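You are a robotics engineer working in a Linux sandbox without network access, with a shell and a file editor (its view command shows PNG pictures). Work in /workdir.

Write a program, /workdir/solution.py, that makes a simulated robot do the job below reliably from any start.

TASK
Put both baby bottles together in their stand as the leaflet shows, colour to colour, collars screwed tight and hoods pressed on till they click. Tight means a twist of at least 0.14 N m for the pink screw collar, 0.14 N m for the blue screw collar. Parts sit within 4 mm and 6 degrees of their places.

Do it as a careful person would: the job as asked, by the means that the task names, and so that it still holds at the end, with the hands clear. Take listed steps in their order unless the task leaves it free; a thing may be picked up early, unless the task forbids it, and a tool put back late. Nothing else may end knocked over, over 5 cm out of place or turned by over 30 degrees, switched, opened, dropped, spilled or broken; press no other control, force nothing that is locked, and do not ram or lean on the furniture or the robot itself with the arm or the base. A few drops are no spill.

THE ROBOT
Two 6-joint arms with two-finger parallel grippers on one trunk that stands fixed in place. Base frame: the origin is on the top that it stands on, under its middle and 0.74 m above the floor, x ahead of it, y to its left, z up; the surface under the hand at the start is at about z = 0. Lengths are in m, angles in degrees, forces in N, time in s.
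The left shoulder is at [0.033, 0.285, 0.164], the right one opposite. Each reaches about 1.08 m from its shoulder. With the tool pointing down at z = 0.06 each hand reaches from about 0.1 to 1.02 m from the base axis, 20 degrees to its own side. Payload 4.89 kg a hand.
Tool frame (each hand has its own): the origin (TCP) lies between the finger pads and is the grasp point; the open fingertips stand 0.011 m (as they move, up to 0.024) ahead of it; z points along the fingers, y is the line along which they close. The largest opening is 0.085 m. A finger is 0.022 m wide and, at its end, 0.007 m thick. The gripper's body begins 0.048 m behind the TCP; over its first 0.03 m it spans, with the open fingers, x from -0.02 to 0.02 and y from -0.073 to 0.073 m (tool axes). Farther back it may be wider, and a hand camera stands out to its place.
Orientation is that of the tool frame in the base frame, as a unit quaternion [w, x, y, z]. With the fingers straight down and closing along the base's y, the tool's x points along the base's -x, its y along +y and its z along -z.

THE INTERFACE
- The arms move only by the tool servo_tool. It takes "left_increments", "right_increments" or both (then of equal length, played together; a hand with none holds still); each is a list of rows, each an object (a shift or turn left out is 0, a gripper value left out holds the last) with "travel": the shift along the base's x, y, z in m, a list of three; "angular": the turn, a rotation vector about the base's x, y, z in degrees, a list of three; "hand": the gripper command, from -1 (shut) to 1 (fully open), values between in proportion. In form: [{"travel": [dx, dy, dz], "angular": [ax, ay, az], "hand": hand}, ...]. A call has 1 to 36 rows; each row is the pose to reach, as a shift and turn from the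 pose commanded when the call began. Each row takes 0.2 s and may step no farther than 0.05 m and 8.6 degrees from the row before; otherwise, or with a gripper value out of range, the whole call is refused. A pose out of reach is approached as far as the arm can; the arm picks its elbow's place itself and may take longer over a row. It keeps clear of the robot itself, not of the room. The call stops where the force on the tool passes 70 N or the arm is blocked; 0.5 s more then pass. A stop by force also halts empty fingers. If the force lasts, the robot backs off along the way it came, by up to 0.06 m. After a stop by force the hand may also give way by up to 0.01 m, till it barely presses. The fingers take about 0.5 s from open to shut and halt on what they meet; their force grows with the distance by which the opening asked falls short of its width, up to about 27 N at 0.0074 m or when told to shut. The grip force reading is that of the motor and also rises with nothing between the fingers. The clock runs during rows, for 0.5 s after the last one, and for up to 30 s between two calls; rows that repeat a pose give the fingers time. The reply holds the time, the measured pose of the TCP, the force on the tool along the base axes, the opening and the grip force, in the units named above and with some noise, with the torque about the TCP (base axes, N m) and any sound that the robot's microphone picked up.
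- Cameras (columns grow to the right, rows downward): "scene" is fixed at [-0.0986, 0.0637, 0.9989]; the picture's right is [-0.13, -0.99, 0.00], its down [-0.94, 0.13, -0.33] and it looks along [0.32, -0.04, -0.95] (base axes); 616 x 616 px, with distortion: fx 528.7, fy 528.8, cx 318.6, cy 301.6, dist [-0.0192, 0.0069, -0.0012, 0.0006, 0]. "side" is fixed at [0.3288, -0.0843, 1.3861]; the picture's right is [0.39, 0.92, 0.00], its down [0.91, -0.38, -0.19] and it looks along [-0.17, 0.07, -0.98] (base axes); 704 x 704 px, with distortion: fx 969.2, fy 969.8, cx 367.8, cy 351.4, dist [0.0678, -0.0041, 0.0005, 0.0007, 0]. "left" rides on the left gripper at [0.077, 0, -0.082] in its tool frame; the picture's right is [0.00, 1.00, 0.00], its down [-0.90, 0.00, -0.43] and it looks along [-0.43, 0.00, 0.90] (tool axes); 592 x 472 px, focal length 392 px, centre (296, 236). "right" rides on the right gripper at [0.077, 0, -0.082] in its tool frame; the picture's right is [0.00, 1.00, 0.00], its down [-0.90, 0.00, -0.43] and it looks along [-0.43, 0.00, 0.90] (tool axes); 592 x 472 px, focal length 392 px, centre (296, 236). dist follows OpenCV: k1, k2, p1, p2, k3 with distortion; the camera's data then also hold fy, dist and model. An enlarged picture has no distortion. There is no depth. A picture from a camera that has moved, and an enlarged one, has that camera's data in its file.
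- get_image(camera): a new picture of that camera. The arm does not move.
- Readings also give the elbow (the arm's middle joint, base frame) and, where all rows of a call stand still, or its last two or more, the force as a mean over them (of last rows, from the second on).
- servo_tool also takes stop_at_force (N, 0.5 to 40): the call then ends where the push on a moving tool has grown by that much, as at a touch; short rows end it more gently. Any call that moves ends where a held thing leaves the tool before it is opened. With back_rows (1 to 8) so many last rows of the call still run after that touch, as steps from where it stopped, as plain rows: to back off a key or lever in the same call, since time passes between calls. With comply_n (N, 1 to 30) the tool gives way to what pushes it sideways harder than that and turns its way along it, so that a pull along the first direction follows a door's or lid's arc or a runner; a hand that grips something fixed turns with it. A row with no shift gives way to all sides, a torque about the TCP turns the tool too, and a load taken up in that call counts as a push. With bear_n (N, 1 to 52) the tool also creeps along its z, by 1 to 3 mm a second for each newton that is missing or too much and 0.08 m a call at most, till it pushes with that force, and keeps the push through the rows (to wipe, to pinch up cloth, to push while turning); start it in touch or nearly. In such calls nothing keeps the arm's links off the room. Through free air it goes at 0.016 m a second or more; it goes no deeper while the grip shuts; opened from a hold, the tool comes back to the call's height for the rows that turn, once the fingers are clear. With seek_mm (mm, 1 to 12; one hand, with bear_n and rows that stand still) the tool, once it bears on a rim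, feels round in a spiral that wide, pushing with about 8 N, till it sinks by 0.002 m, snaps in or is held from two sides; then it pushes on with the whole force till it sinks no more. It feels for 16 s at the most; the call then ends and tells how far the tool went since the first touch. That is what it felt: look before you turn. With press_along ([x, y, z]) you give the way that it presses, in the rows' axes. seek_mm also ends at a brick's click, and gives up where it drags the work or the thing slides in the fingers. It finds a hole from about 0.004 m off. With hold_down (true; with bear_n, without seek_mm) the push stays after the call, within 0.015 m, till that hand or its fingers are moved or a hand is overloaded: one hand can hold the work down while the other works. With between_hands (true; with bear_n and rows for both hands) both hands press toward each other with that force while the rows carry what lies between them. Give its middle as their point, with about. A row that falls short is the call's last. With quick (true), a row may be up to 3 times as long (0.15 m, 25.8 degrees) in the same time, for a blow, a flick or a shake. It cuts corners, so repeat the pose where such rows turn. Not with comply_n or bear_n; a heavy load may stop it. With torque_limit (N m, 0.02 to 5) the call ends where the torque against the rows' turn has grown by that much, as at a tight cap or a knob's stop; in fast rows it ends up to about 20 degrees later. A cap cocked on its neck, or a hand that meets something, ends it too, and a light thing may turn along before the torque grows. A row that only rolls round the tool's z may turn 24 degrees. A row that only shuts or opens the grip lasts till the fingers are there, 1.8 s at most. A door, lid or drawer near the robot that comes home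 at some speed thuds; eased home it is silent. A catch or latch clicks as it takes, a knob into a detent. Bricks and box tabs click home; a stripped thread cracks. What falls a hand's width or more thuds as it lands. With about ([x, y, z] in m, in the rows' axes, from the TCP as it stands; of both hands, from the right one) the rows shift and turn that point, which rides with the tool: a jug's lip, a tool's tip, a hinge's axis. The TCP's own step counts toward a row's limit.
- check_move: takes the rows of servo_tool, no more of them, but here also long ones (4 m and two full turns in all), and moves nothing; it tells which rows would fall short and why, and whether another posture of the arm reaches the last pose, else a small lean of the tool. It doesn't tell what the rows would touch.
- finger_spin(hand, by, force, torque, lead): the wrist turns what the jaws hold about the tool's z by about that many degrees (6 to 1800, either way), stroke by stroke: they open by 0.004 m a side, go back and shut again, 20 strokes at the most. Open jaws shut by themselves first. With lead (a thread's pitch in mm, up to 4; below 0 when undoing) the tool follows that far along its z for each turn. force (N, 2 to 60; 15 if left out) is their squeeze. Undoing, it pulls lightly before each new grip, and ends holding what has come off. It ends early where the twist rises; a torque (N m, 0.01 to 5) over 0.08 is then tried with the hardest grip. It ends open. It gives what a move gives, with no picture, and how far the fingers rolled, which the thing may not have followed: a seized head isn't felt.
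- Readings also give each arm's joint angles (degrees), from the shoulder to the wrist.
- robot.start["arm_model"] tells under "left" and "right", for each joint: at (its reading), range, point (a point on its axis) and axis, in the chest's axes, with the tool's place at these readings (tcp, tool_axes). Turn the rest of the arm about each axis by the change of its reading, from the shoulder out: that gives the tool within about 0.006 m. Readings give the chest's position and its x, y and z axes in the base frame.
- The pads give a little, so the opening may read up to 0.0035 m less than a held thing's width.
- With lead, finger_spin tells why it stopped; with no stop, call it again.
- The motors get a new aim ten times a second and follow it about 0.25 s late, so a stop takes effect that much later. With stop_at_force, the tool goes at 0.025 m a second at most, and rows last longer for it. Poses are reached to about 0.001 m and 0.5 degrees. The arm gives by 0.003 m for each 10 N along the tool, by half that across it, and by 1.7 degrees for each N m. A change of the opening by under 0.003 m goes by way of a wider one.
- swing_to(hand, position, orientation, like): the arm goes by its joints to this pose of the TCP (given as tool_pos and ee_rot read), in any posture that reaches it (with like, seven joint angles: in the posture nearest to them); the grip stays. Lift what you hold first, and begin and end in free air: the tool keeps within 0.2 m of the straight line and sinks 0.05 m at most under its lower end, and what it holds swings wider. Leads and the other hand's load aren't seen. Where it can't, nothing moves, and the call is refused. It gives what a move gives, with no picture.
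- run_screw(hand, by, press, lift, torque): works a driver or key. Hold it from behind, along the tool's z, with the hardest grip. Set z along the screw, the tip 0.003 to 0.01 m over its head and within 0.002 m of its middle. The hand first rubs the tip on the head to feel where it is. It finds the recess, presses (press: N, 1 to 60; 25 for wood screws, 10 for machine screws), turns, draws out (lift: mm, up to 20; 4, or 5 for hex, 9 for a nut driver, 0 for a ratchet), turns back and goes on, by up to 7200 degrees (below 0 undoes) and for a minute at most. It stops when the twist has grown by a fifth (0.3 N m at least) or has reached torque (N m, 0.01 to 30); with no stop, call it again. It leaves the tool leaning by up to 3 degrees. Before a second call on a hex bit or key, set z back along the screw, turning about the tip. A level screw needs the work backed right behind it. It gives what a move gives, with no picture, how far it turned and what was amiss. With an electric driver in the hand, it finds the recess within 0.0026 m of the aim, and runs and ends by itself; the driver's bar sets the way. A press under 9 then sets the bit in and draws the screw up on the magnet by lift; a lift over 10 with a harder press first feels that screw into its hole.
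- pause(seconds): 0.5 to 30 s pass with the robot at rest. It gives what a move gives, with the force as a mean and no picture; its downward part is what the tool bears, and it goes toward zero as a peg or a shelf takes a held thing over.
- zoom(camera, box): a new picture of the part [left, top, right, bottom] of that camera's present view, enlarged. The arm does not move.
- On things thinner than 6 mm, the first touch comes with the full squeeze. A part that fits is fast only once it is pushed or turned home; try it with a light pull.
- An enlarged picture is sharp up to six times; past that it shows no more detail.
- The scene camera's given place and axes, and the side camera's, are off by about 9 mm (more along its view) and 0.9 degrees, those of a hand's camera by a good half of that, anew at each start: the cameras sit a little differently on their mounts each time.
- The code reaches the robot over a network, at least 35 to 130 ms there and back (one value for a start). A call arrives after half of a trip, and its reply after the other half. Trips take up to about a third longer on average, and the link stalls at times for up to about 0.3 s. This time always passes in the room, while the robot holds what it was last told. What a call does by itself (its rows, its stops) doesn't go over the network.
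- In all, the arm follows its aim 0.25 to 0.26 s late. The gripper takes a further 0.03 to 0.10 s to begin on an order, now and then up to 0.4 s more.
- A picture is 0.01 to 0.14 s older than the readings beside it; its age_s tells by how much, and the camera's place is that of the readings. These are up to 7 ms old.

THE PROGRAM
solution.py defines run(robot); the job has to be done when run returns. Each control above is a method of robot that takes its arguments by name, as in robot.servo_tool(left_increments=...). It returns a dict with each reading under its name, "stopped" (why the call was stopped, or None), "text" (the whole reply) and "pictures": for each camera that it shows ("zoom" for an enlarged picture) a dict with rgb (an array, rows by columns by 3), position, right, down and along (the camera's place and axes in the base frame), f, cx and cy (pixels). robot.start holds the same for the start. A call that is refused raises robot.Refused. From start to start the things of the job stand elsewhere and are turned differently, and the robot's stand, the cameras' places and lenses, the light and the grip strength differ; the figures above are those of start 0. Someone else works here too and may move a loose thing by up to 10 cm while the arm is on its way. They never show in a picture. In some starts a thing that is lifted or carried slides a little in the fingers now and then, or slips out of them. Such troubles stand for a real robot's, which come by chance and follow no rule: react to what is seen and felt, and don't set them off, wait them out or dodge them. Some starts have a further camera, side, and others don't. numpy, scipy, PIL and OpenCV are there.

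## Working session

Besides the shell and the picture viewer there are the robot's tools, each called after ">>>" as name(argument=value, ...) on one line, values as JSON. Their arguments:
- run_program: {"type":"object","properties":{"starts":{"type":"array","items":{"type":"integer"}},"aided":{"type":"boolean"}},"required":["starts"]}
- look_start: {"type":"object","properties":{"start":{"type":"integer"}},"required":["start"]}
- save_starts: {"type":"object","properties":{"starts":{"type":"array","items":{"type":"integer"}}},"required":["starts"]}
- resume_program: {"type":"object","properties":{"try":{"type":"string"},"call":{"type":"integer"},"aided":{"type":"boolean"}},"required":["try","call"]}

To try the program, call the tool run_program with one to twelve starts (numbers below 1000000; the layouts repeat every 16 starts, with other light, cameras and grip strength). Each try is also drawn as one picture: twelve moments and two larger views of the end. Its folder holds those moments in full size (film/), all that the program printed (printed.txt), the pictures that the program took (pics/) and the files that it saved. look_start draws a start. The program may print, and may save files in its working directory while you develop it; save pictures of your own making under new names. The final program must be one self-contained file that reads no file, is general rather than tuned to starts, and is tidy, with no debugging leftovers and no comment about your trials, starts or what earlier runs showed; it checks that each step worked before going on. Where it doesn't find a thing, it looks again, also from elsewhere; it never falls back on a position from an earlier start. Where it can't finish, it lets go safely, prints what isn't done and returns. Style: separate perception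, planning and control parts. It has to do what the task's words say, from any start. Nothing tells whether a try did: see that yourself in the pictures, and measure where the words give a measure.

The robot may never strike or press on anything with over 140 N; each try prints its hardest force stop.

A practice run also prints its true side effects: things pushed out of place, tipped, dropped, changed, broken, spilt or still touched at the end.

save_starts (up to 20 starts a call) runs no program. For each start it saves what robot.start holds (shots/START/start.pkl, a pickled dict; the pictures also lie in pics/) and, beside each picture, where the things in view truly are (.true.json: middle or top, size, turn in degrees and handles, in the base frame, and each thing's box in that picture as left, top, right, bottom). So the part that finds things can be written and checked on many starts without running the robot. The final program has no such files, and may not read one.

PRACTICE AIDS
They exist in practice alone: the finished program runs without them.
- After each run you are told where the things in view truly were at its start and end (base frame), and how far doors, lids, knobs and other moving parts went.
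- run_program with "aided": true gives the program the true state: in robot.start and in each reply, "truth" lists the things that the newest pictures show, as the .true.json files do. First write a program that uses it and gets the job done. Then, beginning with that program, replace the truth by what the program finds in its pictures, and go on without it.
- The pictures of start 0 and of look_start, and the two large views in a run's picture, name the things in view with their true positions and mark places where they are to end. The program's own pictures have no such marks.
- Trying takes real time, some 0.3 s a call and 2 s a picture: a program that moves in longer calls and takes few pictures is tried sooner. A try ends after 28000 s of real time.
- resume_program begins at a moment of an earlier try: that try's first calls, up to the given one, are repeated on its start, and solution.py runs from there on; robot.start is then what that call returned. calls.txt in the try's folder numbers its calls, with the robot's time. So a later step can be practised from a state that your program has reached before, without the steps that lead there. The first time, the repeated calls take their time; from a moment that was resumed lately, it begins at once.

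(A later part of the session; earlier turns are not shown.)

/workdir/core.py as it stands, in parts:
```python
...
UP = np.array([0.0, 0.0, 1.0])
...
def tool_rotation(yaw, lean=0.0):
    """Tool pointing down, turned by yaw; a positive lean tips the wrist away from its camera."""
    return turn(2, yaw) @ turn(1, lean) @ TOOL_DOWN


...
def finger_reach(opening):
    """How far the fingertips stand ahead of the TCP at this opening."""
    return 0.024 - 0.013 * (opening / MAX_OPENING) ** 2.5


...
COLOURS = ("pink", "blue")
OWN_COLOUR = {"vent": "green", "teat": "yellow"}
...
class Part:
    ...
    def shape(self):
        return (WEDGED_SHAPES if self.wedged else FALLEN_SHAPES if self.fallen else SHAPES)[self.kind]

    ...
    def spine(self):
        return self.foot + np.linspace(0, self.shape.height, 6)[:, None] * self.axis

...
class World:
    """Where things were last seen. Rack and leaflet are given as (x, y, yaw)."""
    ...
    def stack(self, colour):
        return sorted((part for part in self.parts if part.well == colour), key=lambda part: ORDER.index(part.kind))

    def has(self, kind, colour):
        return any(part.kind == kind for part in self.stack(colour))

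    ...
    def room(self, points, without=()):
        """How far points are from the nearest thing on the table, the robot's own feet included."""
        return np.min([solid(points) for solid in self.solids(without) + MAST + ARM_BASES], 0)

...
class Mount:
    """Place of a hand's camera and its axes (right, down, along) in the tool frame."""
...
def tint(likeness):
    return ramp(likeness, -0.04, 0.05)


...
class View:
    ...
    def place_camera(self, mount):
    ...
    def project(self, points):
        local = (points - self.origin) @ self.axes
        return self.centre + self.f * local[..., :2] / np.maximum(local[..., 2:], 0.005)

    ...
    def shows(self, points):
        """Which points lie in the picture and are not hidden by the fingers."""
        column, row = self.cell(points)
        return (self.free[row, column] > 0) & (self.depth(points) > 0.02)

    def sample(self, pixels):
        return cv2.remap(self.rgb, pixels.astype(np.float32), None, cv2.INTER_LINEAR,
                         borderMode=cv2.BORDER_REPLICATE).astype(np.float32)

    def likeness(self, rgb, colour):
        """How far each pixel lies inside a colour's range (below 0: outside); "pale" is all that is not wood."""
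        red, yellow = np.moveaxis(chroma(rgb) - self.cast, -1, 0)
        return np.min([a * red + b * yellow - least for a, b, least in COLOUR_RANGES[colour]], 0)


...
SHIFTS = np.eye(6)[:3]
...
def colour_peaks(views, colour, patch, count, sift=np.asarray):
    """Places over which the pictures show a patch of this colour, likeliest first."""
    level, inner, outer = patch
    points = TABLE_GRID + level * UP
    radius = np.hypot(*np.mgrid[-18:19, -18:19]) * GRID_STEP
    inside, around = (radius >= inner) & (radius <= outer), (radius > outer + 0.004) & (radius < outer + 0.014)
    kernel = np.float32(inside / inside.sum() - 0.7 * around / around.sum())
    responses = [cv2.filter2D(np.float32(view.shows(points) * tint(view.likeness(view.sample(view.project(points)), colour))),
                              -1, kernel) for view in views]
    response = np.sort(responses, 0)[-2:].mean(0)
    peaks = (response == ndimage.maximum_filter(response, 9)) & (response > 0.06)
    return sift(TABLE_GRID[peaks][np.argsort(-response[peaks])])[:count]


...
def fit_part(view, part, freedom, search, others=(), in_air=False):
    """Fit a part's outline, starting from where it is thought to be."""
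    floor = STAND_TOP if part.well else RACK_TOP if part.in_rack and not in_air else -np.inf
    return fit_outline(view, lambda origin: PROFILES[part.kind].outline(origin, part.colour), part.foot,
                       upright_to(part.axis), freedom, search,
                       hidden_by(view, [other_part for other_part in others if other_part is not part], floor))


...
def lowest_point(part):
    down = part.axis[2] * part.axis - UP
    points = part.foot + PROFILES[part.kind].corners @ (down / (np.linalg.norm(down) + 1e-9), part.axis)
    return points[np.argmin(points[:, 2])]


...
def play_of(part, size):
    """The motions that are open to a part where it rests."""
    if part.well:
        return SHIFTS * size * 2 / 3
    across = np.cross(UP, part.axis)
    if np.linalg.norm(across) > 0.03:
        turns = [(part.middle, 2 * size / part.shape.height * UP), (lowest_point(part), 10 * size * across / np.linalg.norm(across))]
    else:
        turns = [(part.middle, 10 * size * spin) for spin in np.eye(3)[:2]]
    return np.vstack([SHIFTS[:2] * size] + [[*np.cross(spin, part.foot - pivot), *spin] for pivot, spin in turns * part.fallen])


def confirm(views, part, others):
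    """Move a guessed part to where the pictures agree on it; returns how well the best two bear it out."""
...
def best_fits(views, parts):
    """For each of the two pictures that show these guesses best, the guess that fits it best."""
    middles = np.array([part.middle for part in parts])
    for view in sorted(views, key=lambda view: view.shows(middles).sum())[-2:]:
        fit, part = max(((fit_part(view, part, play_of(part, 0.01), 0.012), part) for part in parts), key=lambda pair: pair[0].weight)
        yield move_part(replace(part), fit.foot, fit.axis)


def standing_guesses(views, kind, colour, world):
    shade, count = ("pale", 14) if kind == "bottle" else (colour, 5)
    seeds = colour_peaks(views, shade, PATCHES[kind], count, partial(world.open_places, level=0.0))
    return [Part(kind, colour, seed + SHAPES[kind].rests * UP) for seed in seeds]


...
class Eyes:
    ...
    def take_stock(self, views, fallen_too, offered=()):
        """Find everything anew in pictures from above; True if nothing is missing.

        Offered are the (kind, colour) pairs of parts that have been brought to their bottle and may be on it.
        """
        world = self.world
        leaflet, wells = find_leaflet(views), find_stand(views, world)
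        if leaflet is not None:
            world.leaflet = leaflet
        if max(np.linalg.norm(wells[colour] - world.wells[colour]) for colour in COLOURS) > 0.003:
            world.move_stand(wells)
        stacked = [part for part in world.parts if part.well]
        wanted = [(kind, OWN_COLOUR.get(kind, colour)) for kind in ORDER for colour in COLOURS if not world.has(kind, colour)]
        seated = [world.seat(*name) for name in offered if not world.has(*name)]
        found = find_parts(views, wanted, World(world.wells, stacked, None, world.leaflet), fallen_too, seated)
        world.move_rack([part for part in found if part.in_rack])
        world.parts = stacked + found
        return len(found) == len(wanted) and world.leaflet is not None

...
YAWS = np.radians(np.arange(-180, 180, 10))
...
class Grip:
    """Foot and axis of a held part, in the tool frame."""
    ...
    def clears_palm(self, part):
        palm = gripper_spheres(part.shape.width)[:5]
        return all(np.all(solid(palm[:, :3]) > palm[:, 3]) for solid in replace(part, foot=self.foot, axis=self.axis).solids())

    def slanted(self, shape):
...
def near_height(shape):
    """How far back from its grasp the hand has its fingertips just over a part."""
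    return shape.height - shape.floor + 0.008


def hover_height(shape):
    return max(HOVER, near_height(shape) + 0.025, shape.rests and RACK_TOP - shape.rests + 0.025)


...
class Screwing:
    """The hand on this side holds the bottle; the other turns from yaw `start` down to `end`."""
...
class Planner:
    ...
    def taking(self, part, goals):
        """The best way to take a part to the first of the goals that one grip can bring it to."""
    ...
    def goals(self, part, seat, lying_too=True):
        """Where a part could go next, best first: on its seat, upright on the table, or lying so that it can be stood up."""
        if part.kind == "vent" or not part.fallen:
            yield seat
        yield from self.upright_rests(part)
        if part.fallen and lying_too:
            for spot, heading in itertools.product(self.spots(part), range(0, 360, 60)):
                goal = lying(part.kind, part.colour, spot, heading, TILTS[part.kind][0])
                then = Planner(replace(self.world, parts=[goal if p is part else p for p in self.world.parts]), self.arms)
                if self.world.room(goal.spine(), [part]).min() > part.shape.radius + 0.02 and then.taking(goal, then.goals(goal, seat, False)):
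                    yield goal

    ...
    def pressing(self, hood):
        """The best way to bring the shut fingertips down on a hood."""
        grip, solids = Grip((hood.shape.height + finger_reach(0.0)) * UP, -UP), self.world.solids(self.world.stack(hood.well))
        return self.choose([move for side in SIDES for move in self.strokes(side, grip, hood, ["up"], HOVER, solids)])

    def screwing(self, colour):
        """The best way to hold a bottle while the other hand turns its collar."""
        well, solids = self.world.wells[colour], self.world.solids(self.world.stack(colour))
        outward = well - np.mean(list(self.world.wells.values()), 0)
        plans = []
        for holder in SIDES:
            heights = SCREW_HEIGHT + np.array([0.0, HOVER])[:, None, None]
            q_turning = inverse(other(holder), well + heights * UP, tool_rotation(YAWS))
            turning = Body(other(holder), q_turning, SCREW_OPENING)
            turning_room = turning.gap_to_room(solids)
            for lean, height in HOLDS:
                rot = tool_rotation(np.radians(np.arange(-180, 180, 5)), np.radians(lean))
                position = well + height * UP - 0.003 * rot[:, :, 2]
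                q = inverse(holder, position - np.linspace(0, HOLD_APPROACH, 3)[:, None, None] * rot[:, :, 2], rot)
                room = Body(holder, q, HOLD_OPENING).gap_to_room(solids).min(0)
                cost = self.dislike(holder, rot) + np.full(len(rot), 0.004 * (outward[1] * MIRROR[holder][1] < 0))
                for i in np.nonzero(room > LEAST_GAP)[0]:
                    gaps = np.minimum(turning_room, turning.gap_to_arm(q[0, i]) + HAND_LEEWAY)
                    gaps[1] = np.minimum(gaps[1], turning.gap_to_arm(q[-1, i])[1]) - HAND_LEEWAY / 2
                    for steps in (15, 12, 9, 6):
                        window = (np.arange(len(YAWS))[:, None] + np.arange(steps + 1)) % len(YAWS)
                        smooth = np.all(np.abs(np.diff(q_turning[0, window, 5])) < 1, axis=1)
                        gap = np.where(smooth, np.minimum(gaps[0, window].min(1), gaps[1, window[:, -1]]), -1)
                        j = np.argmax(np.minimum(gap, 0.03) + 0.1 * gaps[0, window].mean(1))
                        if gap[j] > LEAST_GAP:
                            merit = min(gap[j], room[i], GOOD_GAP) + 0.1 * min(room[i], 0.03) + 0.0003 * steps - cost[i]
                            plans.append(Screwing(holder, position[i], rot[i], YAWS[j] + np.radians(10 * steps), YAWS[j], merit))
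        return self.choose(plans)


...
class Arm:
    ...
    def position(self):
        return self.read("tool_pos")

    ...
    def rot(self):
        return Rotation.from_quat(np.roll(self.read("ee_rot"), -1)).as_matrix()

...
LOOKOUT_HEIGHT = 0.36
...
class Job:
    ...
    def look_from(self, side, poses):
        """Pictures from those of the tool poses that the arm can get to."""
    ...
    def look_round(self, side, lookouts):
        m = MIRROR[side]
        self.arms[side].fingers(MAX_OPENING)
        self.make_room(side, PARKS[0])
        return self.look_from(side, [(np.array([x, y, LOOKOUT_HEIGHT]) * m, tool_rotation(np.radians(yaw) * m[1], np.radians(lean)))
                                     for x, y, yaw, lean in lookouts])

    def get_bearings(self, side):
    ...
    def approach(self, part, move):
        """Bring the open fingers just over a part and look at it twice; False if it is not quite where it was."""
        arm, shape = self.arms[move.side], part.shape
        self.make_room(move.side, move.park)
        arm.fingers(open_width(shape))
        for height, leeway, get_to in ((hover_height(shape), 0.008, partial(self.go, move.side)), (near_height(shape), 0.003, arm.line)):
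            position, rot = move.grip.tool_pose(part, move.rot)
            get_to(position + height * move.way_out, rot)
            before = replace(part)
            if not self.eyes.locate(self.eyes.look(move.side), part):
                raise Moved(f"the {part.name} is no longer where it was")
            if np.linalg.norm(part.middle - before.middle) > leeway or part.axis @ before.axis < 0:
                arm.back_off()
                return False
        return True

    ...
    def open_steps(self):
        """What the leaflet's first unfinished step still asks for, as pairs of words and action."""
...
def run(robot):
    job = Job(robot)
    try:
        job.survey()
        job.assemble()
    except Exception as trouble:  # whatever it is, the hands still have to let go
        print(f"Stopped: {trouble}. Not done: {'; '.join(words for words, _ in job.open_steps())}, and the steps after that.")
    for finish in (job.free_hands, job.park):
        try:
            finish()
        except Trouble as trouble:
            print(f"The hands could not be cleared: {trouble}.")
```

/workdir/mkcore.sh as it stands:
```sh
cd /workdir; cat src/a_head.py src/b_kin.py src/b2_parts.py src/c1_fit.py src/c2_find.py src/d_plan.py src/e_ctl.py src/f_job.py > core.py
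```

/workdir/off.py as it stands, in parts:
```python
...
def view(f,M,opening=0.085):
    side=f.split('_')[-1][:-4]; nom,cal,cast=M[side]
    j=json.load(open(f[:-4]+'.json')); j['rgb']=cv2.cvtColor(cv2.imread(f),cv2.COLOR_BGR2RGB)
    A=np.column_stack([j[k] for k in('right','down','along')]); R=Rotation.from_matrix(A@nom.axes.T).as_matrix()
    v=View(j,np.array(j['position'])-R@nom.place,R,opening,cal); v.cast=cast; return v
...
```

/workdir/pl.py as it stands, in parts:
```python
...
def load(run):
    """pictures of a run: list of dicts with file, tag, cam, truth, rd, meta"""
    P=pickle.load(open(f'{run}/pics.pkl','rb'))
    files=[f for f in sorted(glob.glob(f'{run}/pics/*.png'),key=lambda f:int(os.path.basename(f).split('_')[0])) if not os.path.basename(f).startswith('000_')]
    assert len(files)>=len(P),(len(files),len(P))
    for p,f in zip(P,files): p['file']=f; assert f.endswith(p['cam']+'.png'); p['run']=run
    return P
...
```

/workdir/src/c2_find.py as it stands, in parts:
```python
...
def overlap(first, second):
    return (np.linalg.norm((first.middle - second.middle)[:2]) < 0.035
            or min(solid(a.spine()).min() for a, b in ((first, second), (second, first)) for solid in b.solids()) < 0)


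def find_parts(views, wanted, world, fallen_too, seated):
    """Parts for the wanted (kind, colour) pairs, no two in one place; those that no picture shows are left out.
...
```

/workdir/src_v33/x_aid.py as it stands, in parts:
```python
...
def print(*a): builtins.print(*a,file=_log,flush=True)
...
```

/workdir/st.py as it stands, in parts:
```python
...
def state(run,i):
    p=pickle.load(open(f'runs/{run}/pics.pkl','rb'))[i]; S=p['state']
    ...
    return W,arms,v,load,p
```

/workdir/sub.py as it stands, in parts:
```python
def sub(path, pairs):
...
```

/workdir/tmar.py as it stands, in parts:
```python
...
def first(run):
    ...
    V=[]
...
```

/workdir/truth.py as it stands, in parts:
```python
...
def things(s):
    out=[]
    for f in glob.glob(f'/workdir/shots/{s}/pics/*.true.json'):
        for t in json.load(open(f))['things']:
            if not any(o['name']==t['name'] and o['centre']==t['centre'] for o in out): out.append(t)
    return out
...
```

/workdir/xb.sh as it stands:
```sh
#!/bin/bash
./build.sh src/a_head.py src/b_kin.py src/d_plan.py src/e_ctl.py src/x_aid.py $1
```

```bash
cd /workdir; cat > /tmp/ed1.py <<'EOF'
import sys; sys.path.insert(0,'/workdir')
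from sub import sub
sub('src/c2_find.py',[
("""    responses = [cv2.filter2D(np.float32(view.shows(points) * tint(view.likeness(view.sample(view.project(points)), colour))),
                              -1, kernel) for view in views]
    response = np.sort(responses, 0)[-2:].mean(0)
""","""    maps = [view.shows(points) * tint(view.likeness(view.sample(view.project(points)), colour)) for view in views]
    response = np.sort([cv2.filter2D(np.float32(image), -1, kernel) for image in maps], 0)[-2:].mean(0)
"""),
("""        turns = [(part.middle, 2 * size / part.shape.height * UP), (lowest_point(part), 10 * size * across / np.linalg.norm(across))]
""","""        turns = [(part.middle, 2 * size / part.shape.height * UP),
                 (lowest_point(part), 10 * size * across / np.linalg.norm(across))]
"""),
("""    return np.vstack([SHIFTS[:2] * size] + [[*np.cross(spin, part.foot - pivot), *spin] for pivot, spin in turns * part.fallen])
""","""    rolls = [[*np.cross(spin, part.foot - pivot), *spin] for pivot, spin in turns if part.fallen]
    return np.vstack([SHIFTS[:2] * size, *rolls])
"""),
("""        fit, part = max(((fit_part(view, part, play_of(part, 0.01), 0.012), part) for part in parts), key=lambda pair: pair[0].weight)
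""","""        fits = [(fit_part(view, part, play_of(part, 0.01), 0.012), part) for part in parts]
        fit, part = max(fits, key=lambda pair: pair[0].weight)
"""),
("""        wanted = [(kind, OWN_COLOUR.get(kind, colour)) for kind in ORDER for colour in COLOURS if not world.has(kind, colour)]
""","""        wanted = [(kind, OWN_COLOUR.get(kind, colour))
                  for kind in ORDER for colour in COLOURS if not world.has(kind, colour)]
"""),
])
sub('src/d_plan.py',[
("""        return all(np.all(solid(palm[:, :3]) > palm[:, 3]) for solid in replace(part, foot=self.foot, axis=self.axis).solids())
""","""        held = replace(part, foot=self.foot, axis=self.axis)
        return all(np.all(solid(palm[:, :3]) > palm[:, 3]) for solid in held.solids())
"""),
("""                if self.world.room(goal.spine(), [part]).min() > part.shape.radius + 0.02 and then.taking(goal, then.goals(goal, seat, False)):
""","""                roomy = self.world.room(goal.spine(), [part]).min() > part.shape.radius + 0.02
                if roomy and then.taking(goal, then.goals(goal, seat, lying_too=False)):
"""),
("""        grip, solids = Grip((hood.shape.height + finger_reach(0.0)) * UP, -UP), self.world.solids(self.world.stack(hood.well))
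""","""        grip = Grip((hood.shape.height + finger_reach(0.0)) * UP, -UP)
        solids = self.world.solids(self.world.stack(hood.well))
"""),
("""                            plans.append(Screwing(holder, position[i], rot[i], YAWS[j] + np.radians(10 * steps), YAWS[j], merit))
""","""                            start = YAWS[j] + np.radians(10 * steps)
                            plans.append(Screwing(holder, position[i], rot[i], start, YAWS[j], merit))
"""),
])
sub('src/f_job.py',[
("""        return self.look_from(side, [(np.array([x, y, LOOKOUT_HEIGHT]) * m, tool_rotation(np.radians(yaw) * m[1], np.radians(lean)))
                                     for x, y, yaw, lean in lookouts])
""","""        return self.look_from(side, [((x, y, LOOKOUT_HEIGHT) * m, tool_rotation(*np.radians([yaw * m[1], lean])))
                                     for x, y, yaw, lean in lookouts])
"""),
("""        for height, leeway, get_to in ((hover_height(shape), 0.008, partial(self.go, move.side)), (near_height(shape), 0.003, arm.line)):
""","""        stages = (hover_height(shape), 0.008, partial(self.go, move.side)), (near_height(shape), 0.003, arm.line)
        for height, leeway, get_to in stages:
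"""),
("""        print(f"Stopped: {trouble}. Not done: {'; '.join(words for words, _ in job.open_steps())}, and the steps after that.")
""","""        undone = "; ".join(words for words, _ in job.open_steps())
        print(f"Stopped: {trouble}. Not done: {undone}, and the steps after that.")
"""),
])
EOF
python3 /tmp/ed1.py; cp core.py core_prev.py; cat src/a_head.py src/b_kin.py src/b2_parts.py src/c1_fit.py src/c2_find.py src/d_plan.py src/e_ctl.py src/f_job.py > /tmp/core_new.py; python3 -m py_compile /tmp/core_new.py; sleep 200; cat /tmp/t17.out
```

```text
22 t124 9/9 54s []
22 t240 8/8 36s ['green vent* z15 tilt 76(75) e1']
22 t609 8/8 37s ['green vent* z15 tilt 76(75) e1', 'yellow teat* z13 tilt 110(110) e2']
22 t733 7/8 35s ['green vent* z15 tilt 76(75) e0', 'pink collar* z28 tilt 89(90) e1']
22 t974 8/8 35s ['green vent* z15 tilt 76(75) e1', 'pink hood* z27 tilt 90(90) e1']
24 t121 9/9 52s ['blue bottle z97 tilt 0(0) e0']
24 t997 9/9 51s ['blue bottle z97 tilt 0(0) e1', 'yellow teat* z13 tilt 111(110) e2']
24 t1379 9/9 51s ['blue bottle z97 tilt 0(0) e0', 'yellow teat* z13 tilt 111(110) e2']
24 t1641 9/9 52s ['blue bottle z97 tilt 0(0) e1', 'yellow teat* z13 tilt 110(110) e2']
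```

```bash
cd /workdir; cat st.py; grep -n -E "DROPPED|RECOVERED|GIVE|Trouble|TROUBLE|stock" runs/036_start22/log.txt | cut -c1-220 | head -50
```

```text
"""rebuild the job's state at a logged picture"""
from core import *
import pickle,glob,json
np.set_printoptions(precision=4,suppress=True,linewidth=200)
def picfile(run,i):
    F=[f for f in sorted(glob.glob(f'runs/{run}/pics/*.png')) if not f.split('/')[-1].startswith('000_')]
    F.sort(key=lambda f:int(f.split('/')[-1].split('_')[0])); return F[i]
class A:
    def __init__(s,side,rd):
        s.side=side; s.readings=rd
    read=Arm.read; position=Arm.position; rot=Arm.rot; joints=Arm.joints; width=Arm.width
def state(run,i):
    p=pickle.load(open(f'runs/{run}/pics.pkl','rb'))[i]; S=p['state']
    W=World(S['wells'],[Part(*a) for a in S['parts']],S['rack'],S['leaflet']); arms={s:A(s,p['rd']) for s in SIDES}
    pic=dict(p['meta'][p['cam']]); pic['rgb']=cv2.cvtColor(cv2.imread(picfile(run,i)),cv2.COLOR_BGR2RGB); a=arms[p['cam']]
    v=View(pic,a.position,a.rot,a.width,Mount(*S['mount'])); v.cast=S['cast']
    load=S['load'] and (W.parts[S['load'][0]],Grip(*S['load'][1:]))
    return W,arms,v,load,p
3:  56.6 stock True 6 [] 10
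13:  97.0 RECOVERED bottle 1
20: 123.6 DROPPED pink bottle 3 [218.2 -17.4 167.6]
21: 123.6 TROUBLE 62 dropped
22: 156.5 stock True 6 [] 10
32: 216.2 RECOVERED bottle 1
39: 239.5 DROPPED green vent 1 [213.3  16.2 253.2]
40: 239.5 TROUBLE 114 dropped
41: 270.7 stock True 6 [('green vent*', 'err [ 0.3  0.4 -0.2] tilt 75.9(75)')] 10
43: 270.7 TROUBLE 134 no way to grasp the green vent
44: 333.6 stock True 6 [('green vent*', 'err [ 0.2  0.4 -0.4] tilt 75.6(75)')] 10
46: 333.6 TROUBLE 154 no way to grasp the green vent
47: 424.9 stock True 12 [('green vent*', 'err [ 0.3  0.9 -0.2] tilt 76.0(75)')] 10
49: 424.9 TROUBLE 190 no way to grasp the green vent
50: 557.0 stock True 18 [('green vent*', 'err [0.6 1.1 0. ] tilt 76.3(75)')] 10
51: 557.0 GIVE UP vent
57: 608.6 DROPPED yellow teat 2 [-18.5 259.2 141.1]
58: 608.6 TROUBLE 256 dropped
59: 643.1 stock True 6 [('green vent*', 'err [-0.4  0.7 -0.2] tilt 75.8(75)'), ('yellow teat*', 'err [0.5 0.5 1.4] tilt 109.9(110)')] 10
67: 708.1 RECOVERED teat 1
74: 733.0 DROPPED pink collar 10 [187.4  -0.5 239.9]
75: 733.0 TROUBLE 304 dropped
76: 766.1 stock False 6 [('green vent*', 'err [ 0.3  0.  -0.2] tilt 75.9(75)'), ('pink collar*', 'err [ 0.1 -0.2  1.1] tilt 89.3(90)')] 9
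77: 824.5 stock False 12 [('green vent*', 'err [ 0.5  0.5 -0.3] tilt 75.8(75)'), ('pink collar*', 'err [ 0.1 -0.7  1.2] tilt 88.9(90)')] 9
78: 894.8 stock True 18 [('green vent*', 'err [ 0.2  1.  -0. ] tilt 76.2(75)'), ('yellow teat*', 'err [-0.9  6.2 -9.4] tilt 116.0(0)'), ('pink collar*', 'err [ 0.2 -0.7  1.1] tilt 89.3(90)')] 10
86: 950.5 RECOVERED collar 1
92: 974.4 DROPPED pink hood 6 [187.7   4.1 241.1]
93: 974.4 TROUBLE 385 dropped
94:1007.5 stock True 6 [('green vent*', 'err [ 0.9  0.5 -0.3] tilt 75.7(75)'), ('pink hood*', 'err [ 0.4 -0.2  0.4] tilt 90.2(90)')] 10
96:1007.5 TROUBLE 405 no way to grasp the pink hood
97:1063.3 stock True 6 [('green vent*', 'err [ 0.4  0.4 -0.3] tilt 75.7(75)'), ('pink hood*', 'err [ 0.2 -0.3  0.3] tilt 90.4(90)')] 10
99:1063.3 TROUBLE 425 no way to grasp the pink hood
100:1155.0 stock True 12 [('green vent*', 'err [ 0.2  0.8 -0.2] tilt 75.9(75)'), ('pink hood*', 'err [-0.1  0.2  0.8] tilt 94.5(97)')] 10
102:1155.0 TROUBLE 461 no way to grasp the pink hood
103:1288.0 stock True 18 [('green vent*', 'err [-0.2 -0.1 -0.1] tilt 76.0(75)'), ('pink hood*', 'err [-0.5  0.3  0.6] tilt 96.3(97)')] 10
104:1288.0 GIVE UP hood
```

```bash
cd /workdir; cat > t18.py <<'EOF'
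import sys
from st import *
run='036_start22'; P=pickle.load(open(f'runs/{run}/pics.pkl','rb'))
idx=[i for i,p in enumerate(P) if p['t']>733 and p['tag']=='survey'][:6]
S=[state(run,i) for i in idx]; W=S[0][0]; V=[s[2] for s in S]; T=S[-1][4]['truth']
for t in T:
    if 'teat' in t['name'] or 'rack' in t['name'] or 'stand' in t['name']: print(t['name'],np.round(t['centre'],3),t['tilt'])
stacked=[p for p in W.parts if p.well]; W2=World(W.wells,stacked,None,W.leaflet)
for g in standing_guesses(V,'teat','yellow',W2):
    f0=g.foot.copy(); print(f0,confirm(V,g,stacked),g.foot)
ims=[cv2.cvtColor(v.rgb,cv2.COLOR_RGB2BGR) for v in V]
cv2.imwrite('view/m.png',np.vstack([np.hstack(ims[:3]),np.hstack(ims[3:])]))
EOF
OMP_NUM_THREADS=1 python3 t18.py
```

```text
bottle stand [ 0.178 -0.058  0.018] 0
bottle teat [0.105 0.217 0.024] 0
bottle teat [0.21  0.276 0.024] 0
draining rack [0.311 0.17  0.039] 0
[0.21  0.276 0.   ] 0.7138087647345888 [0.2106 0.2757 0.    ]
[0.102 0.213 0.   ] 0.7568251227448722 [0.1051 0.2164 0.    ]
[0.354 0.048 0.   ] 0.0 [0.354 0.048 0.   ]
[0.246 0.201 0.   ] 0.0 [0.246 0.201 0.   ]
[0.249 0.156 0.   ] 0.0 [0.249 0.156 0.   ]
```

View /workdir/view/m.png

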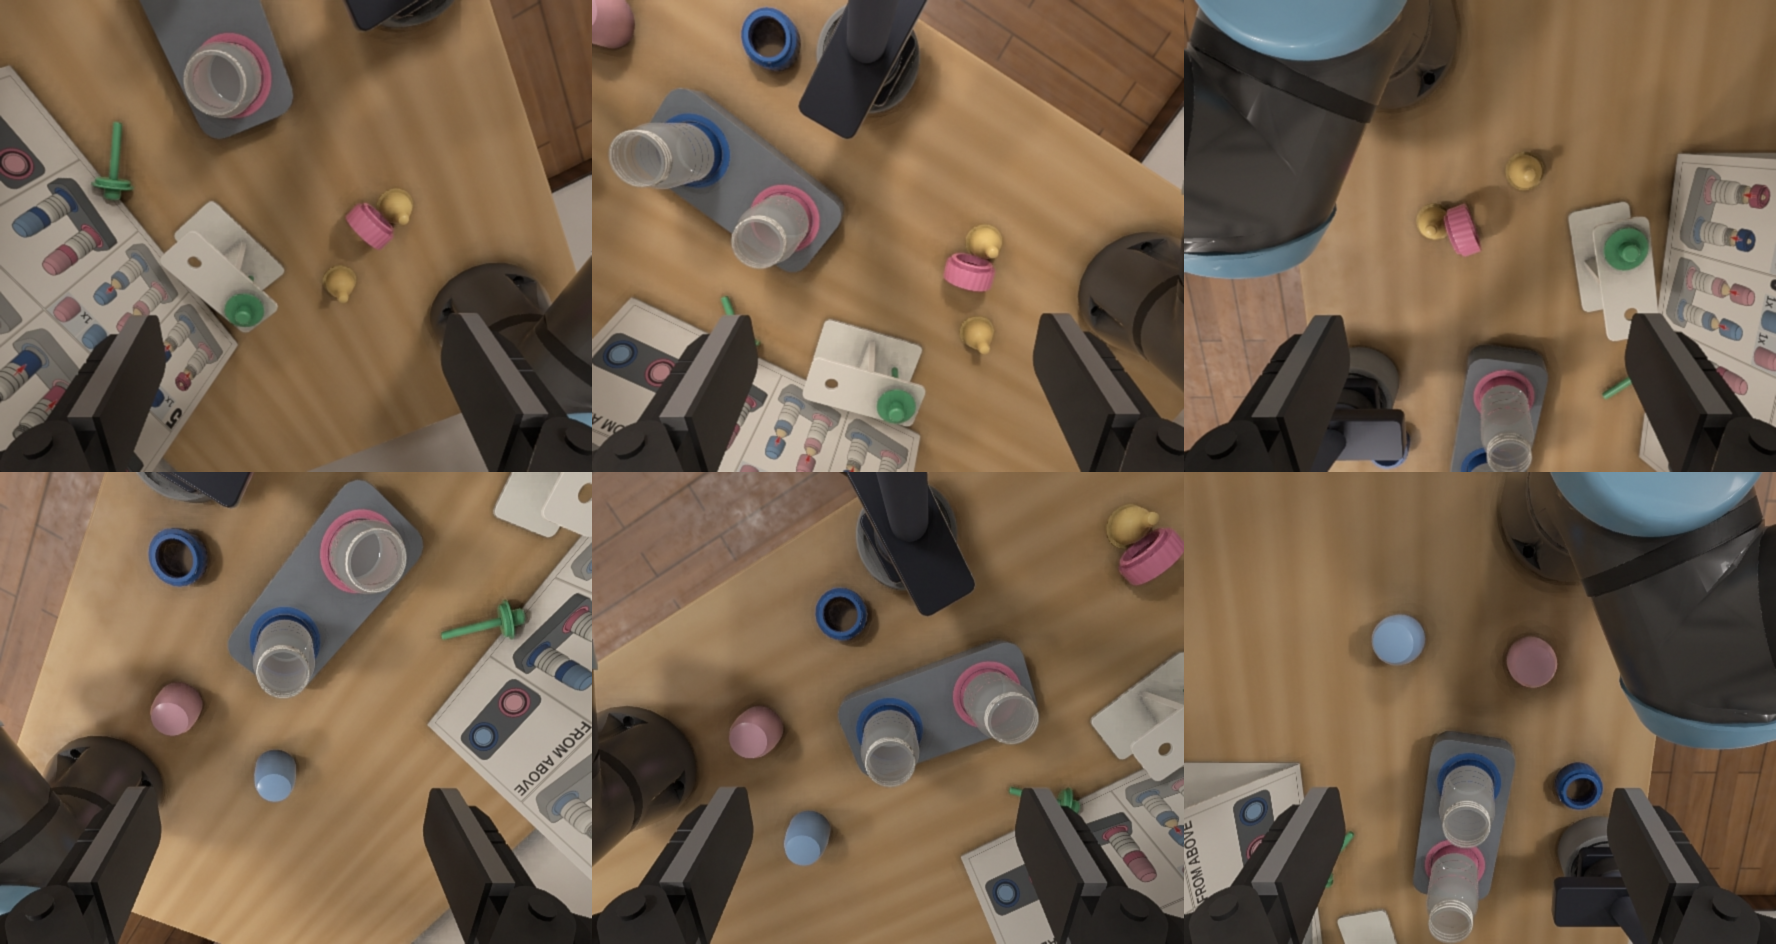

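```bash
cd /workdir; cat /tmp/t17.out | tail -n +10; cat > /tmp/ed2.py <<'EOF'
import sys; sys.path.insert(0,'/workdir')
from sub import sub
sub('src/c2_find.py',[
("""    return (np.linalg.norm((first.middle - second.middle)[:2]) < 0.035
""","""    return (np.linalg.norm((first.middle - second.middle)[:2]) < (0.035 if first.colour == second.colour else 0.02)
""")])
EOF
python3 /tmp/ed2.py; cat > t19.py <<'EOF'
"""first surveys of logged runs, with the present code"""
import sys,time
from st import *
from multiprocessing import Pool
KIND={'baby':'bottle','vent':'vent','teat':'teat','collar':'collar','hood':'hood'}
def kind(n): return next((v for a,v in KIND.items() if a in n),None)
def one(run):
    P=pickle.load(open(f'runs/{run}/pics.pkl','rb'))
    idx=[i for i,p in enumerate(P[:10]) if p['rd'][p['cam']+'_tool_pos'][2]>0.3]
    last={P[i]['cam']:i for i in range(len(P)-1,9,-1)}
    S=[state(run,i) for i in idx]; W=state(run,10)[0]; V=[s[2] for s in S]; T=P[9]['truth'] ; T0=[t for i in idx for t in P[i]['truth']]
    for i,v in zip(idx,V):
        st=P[last[P[i]['cam']]]['state']; v.place_camera(Mount(*st['mount'])); v.cast=st['cast']
    t0=time.process_time()
    wanted=[(k,OWN_COLOUR.get(k,c)) for k in ORDER for c in COLOURS]
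    F=find_parts(V,wanted,World(W.wells,[],None,W.leaflet),False,[])
    e=[min(1000*np.linalg.norm(t['centre']-f.middle) for t in T0 if kind(t['name'])==f.kind and (f.colour not in COLOURS or f.colour in t['name'])) for f in F]
    return f'{run} {len(idx)} {len(F)}/10 {time.process_time()-t0:.0f}s worst {max(e):.1f}'
with Pool(2) as p:
    for r in p.imap(one,[r[5:] for g in sys.argv[1:] for r in sorted(glob.glob(g))]): print(r,flush=True)
EOF
while pgrep -f t17.py >/dev/null; do sleep 5; done; cat /tmp/t17.out | tail -n +10; sh mkcore.sh; OMP_NUM_THREADS=1 python3 t19.py 'runs/035*' 'runs/036*' 'runs/034*'
```

```text
26 t184 9/9 53s []
26 t365 8/8 37s ['green vent* z15 tilt 76(75) e1']
26 t493 7/7 36s ['yellow teat* z13 tilt 111(110) e1']
26 t604 7/7 37s ['pink collar* z16 tilt 172(171) e1']
26 t184 9/9 53s []
26 t365 8/8 37s ['green vent* z15 tilt 76(75) e1']
26 t493 7/7 36s ['yellow teat* z13 tilt 111(110) e1']
26 t604 7/7 37s ['pink collar* z16 tilt 172(171) e1']
26 t1014 7/7 35s ['pink collar* z17 tilt 169(171) e1', 'pink hood* z27 tilt 96(97) e1']
27 t124 9/9 50s ['blue bottle* z71 tilt 84(47) e13']
27 t823 9/9 48s ['blue bottle* z96 tilt 50(47) e21', 'yellow teat* z13 tilt 110(110) e1']
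27 t1074 9/9 50s ['blue bottle* z69 tilt 86(47) e14']
035_start100 6 10/10 4s worst 0.9
035_start101 6 10/10 4s worst 1.1
035_start102 6 10/10 5s worst 0.9
035_start103 6 10/10 4s worst 1.1
035_start104 6 10/10 4s worst 1.0
035_start105 6 10/10 4s worst 0.9
035_start106 6 9/10 4s worst 1.5
035_start107 6 10/10 4s worst 1.2
035_start108 6 10/10 5s worst 0.8
035_start109 6 10/10 5s worst 1.0
035_start110 6 10/10 4s worst 1.1
035_start99 6 10/10 4s worst 1.0
036_start16 6 10/10 5s worst 0.9
036_start17 6 10/10 4s worst 1.0
036_start18 6 10/10 4s worst 2.7
036_start20 6 10/10 4s worst 1.4
036_start22 6 10/10 5s worst 0.8
036_start24 6 10/10 4s worst 1.3
036_start26 6 9/10 5s worst 1.1
036_start27 6 10/10 5s worst 1.2
034_start91 6 10/10 5s worst 1.0
034_start93 6 10/10 5s worst 1.5
```

```bash
cd /workdir; grep -n "stock" runs/035_start106/log.txt runs/036_start26/log.txt | cut -c1-200 | head; cat > t20.py <<'EOF'
import sys,time
from st import *
run=sys.argv[1]
P=pickle.load(open(f'runs/{run}/pics.pkl','rb'))
idx=[i for i,p in enumerate(P[:10]) if p['rd'][p['cam']+'_tool_pos'][2]>0.3]
last={P[i]['cam']:i for i in range(len(P)-1,9,-1)}
S=[state(run,i) for i in idx]; W=state(run,10)[0]; V=[s[2] for s in S]
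T0={t['name']+str(np.round(t['centre'],2)):t for i in idx for t in P[i]['truth']}
for i,v in zip(idx,V):
    st=P[last[P[i]['cam']]]['state']; v.place_camera(Mount(*st['mount'])); v.cast=st['cast']
wanted=[(k,OWN_COLOUR.get(k,c)) for k in ORDER for c in COLOURS]
W2=World(W.wells,[],None,W.leaflet)
for f in find_parts(V,wanted,W2,False,[]): print(f.name,f.foot)
print(list(T0)); print(W.leaflet,W.wells)
for name in dict.fromkeys(wanted): print(name,[(g.foot[:2].round(3).tolist(),round(confirm(V,g,[]),2)) for g in standing_guesses(V,*name,W2)][:5])
ims=[cv2.cvtColor(v.rgb,cv2.COLOR_RGB2BGR) for v in V]
cv2.imwrite('view/m.png',np.vstack([np.hstack(ims[:3]),np.hstack(ims[3:])]))
EOF
OMP_NUM_THREADS=1 python3 t20.py 035_start106
```

```text
runs/035_start106/log.txt:3:  55.1 stock False 6 [] 9
runs/035_start106/log.txt:4:  90.5 stock True 12 [] 10
runs/036_start26/log.txt:3:  55.8 stock False 6 [] 9
runs/036_start26/log.txt:4:  90.8 stock True 12 [] 10
runs/036_start26/log.txt:25: 214.8 stock True 6 [] 10
runs/036_start26/log.txt:37: 313.9 stock True 6 [] 10
runs/036_start26/log.txt:48: 401.1 stock True 6 [('green vent*', 'err [ 0.4 -0.5 -0.2] tilt 75.9(75)')] 10
runs/036_start26/log.txt:72: 521.1 stock True 6 [('yellow teat*', 'err [ 0.2 -0.3  1.1] tilt 111.2(110)')] 10
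runs/036_start26/log.txt:89: 636.1 stock True 6 [('pink collar*', 'err [ 0.6  2.  -2.8] tilt 180.0(171)')] 10
runs/036_start26/log.txt:94: 714.0 stock True 6 [('pink collar*', 'err [-0.4  0.9 -2.8] tilt 180.0(171)')] 10
blue bottle [0.2791 0.0603 0.    ]
green vent [0.3056 0.274  0.016 ]
green vent [0.2796 0.2025 0.016 ]
yellow teat [0.0167 0.2235 0.    ]
yellow teat [0.1477 0.2134 0.    ]
pink collar [0.1583 0.1158 0.    ]
blue collar [ 0.0045 -0.2481  0.    ]
pink hood [ 0.1586 -0.2364  0.    ]
blue hood [ 0.2481 -0.3956  0.    ]
['bottle stand[ 0.14 -0.06  0.02]', 'pink baby bottle[ 0.34 -0.16  0.06]', 'green vent tube[0.31 0.27 0.06]', 'bottle teat[0.02 0.22 0.02]', 'blue baby bottle[0.28 0.06 0.06]', 'green vent tube[0.28 0.2  0.06]', 'bottle teat[0.15 0.21 0.02]', 'pink screw collar[0.16 0.12 0.01]', 'pink bottle hood[ 0.16 -0.24  0.03]', 'blue screw collar[ 0.   -0.25  0.01]', 'blue bottle hood[ 0.25 -0.4   0.03]', 'leaflet[ 0.49 -0.03  0.13]', 'draining rack[0.29 0.24 0.04]']
[ 0.396 -0.03  -0.02 ] {'pink': array([ 0.1584, -0.0064,  0.    ]), 'blue': array([ 0.1223, -0.1166,  0.    ])}
('bottle', 'pink') [([0.291, 0.066], np.float64(0.4)), ([0.15, -0.21], 0.0), ([0.264, 0.054], np.float64(0.4)), ([0.018, -0.219], 0.0), ([0.231, -0.348], 0.0)]
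('bottle', 'blue') [([0.291, 0.066], np.float64(0.8)), ([0.15, -0.21], 0.0), ([0.264, 0.054], np.float64(0.8)), ([0.018, -0.219], 0.0), ([0.231, -0.348], 0.0)]
('vent', 'green') [([0.279, 0.201], np.float64(0.95)), ([0.306, 0.273], np.float64(0.96))]
('teat', 'yellow') [([0.018, 0.219], np.float64(0.78)), ([0.147, 0.21], np.float64(0.72)), ([0.159, 0.432], 0.0), ([0.354, 0.222], 0.0), ([0.444, 0.252], 0.0)]
('collar', 'pink') [([0.159, -0.237], np.float64(0.88)), ([0.156, 0.111], np.float64(0.91)), ([0.324, -0.15], np.float64(0.56)), ([0.006, -0.243], 0.0), ([0.273, 0.057], 0.0)]
('collar', 'blue') [([0.252, -0.402], np.float64(0.44)), ([0.006, -0.246], np.float64(0.97)), ([0.27, 0.048], np.float64(0.51)), ([-0.057, 0.417], 0.0), ([-0.03, 0.414], 0.0)]
('hood', 'pink') [([0.156, -0.234], np.float64(0.99)), ([0.153, 0.111], np.float64(0.85)), ([0.318, -0.144], np.float64(0.5)), ([0.009, -0.237], 0.0), ([0.264, 0.054], 0.0)]
('hood', 'blue') [([0.249, -0.399], np.float64(0.77)), ([0.009, -0.24], np.float64(0.69)), ([0.267, 0.042], np.float64(0.28)), ([-0.033, 0.414], 0.0), ([-0.021, -0.411], 0.0)]
```

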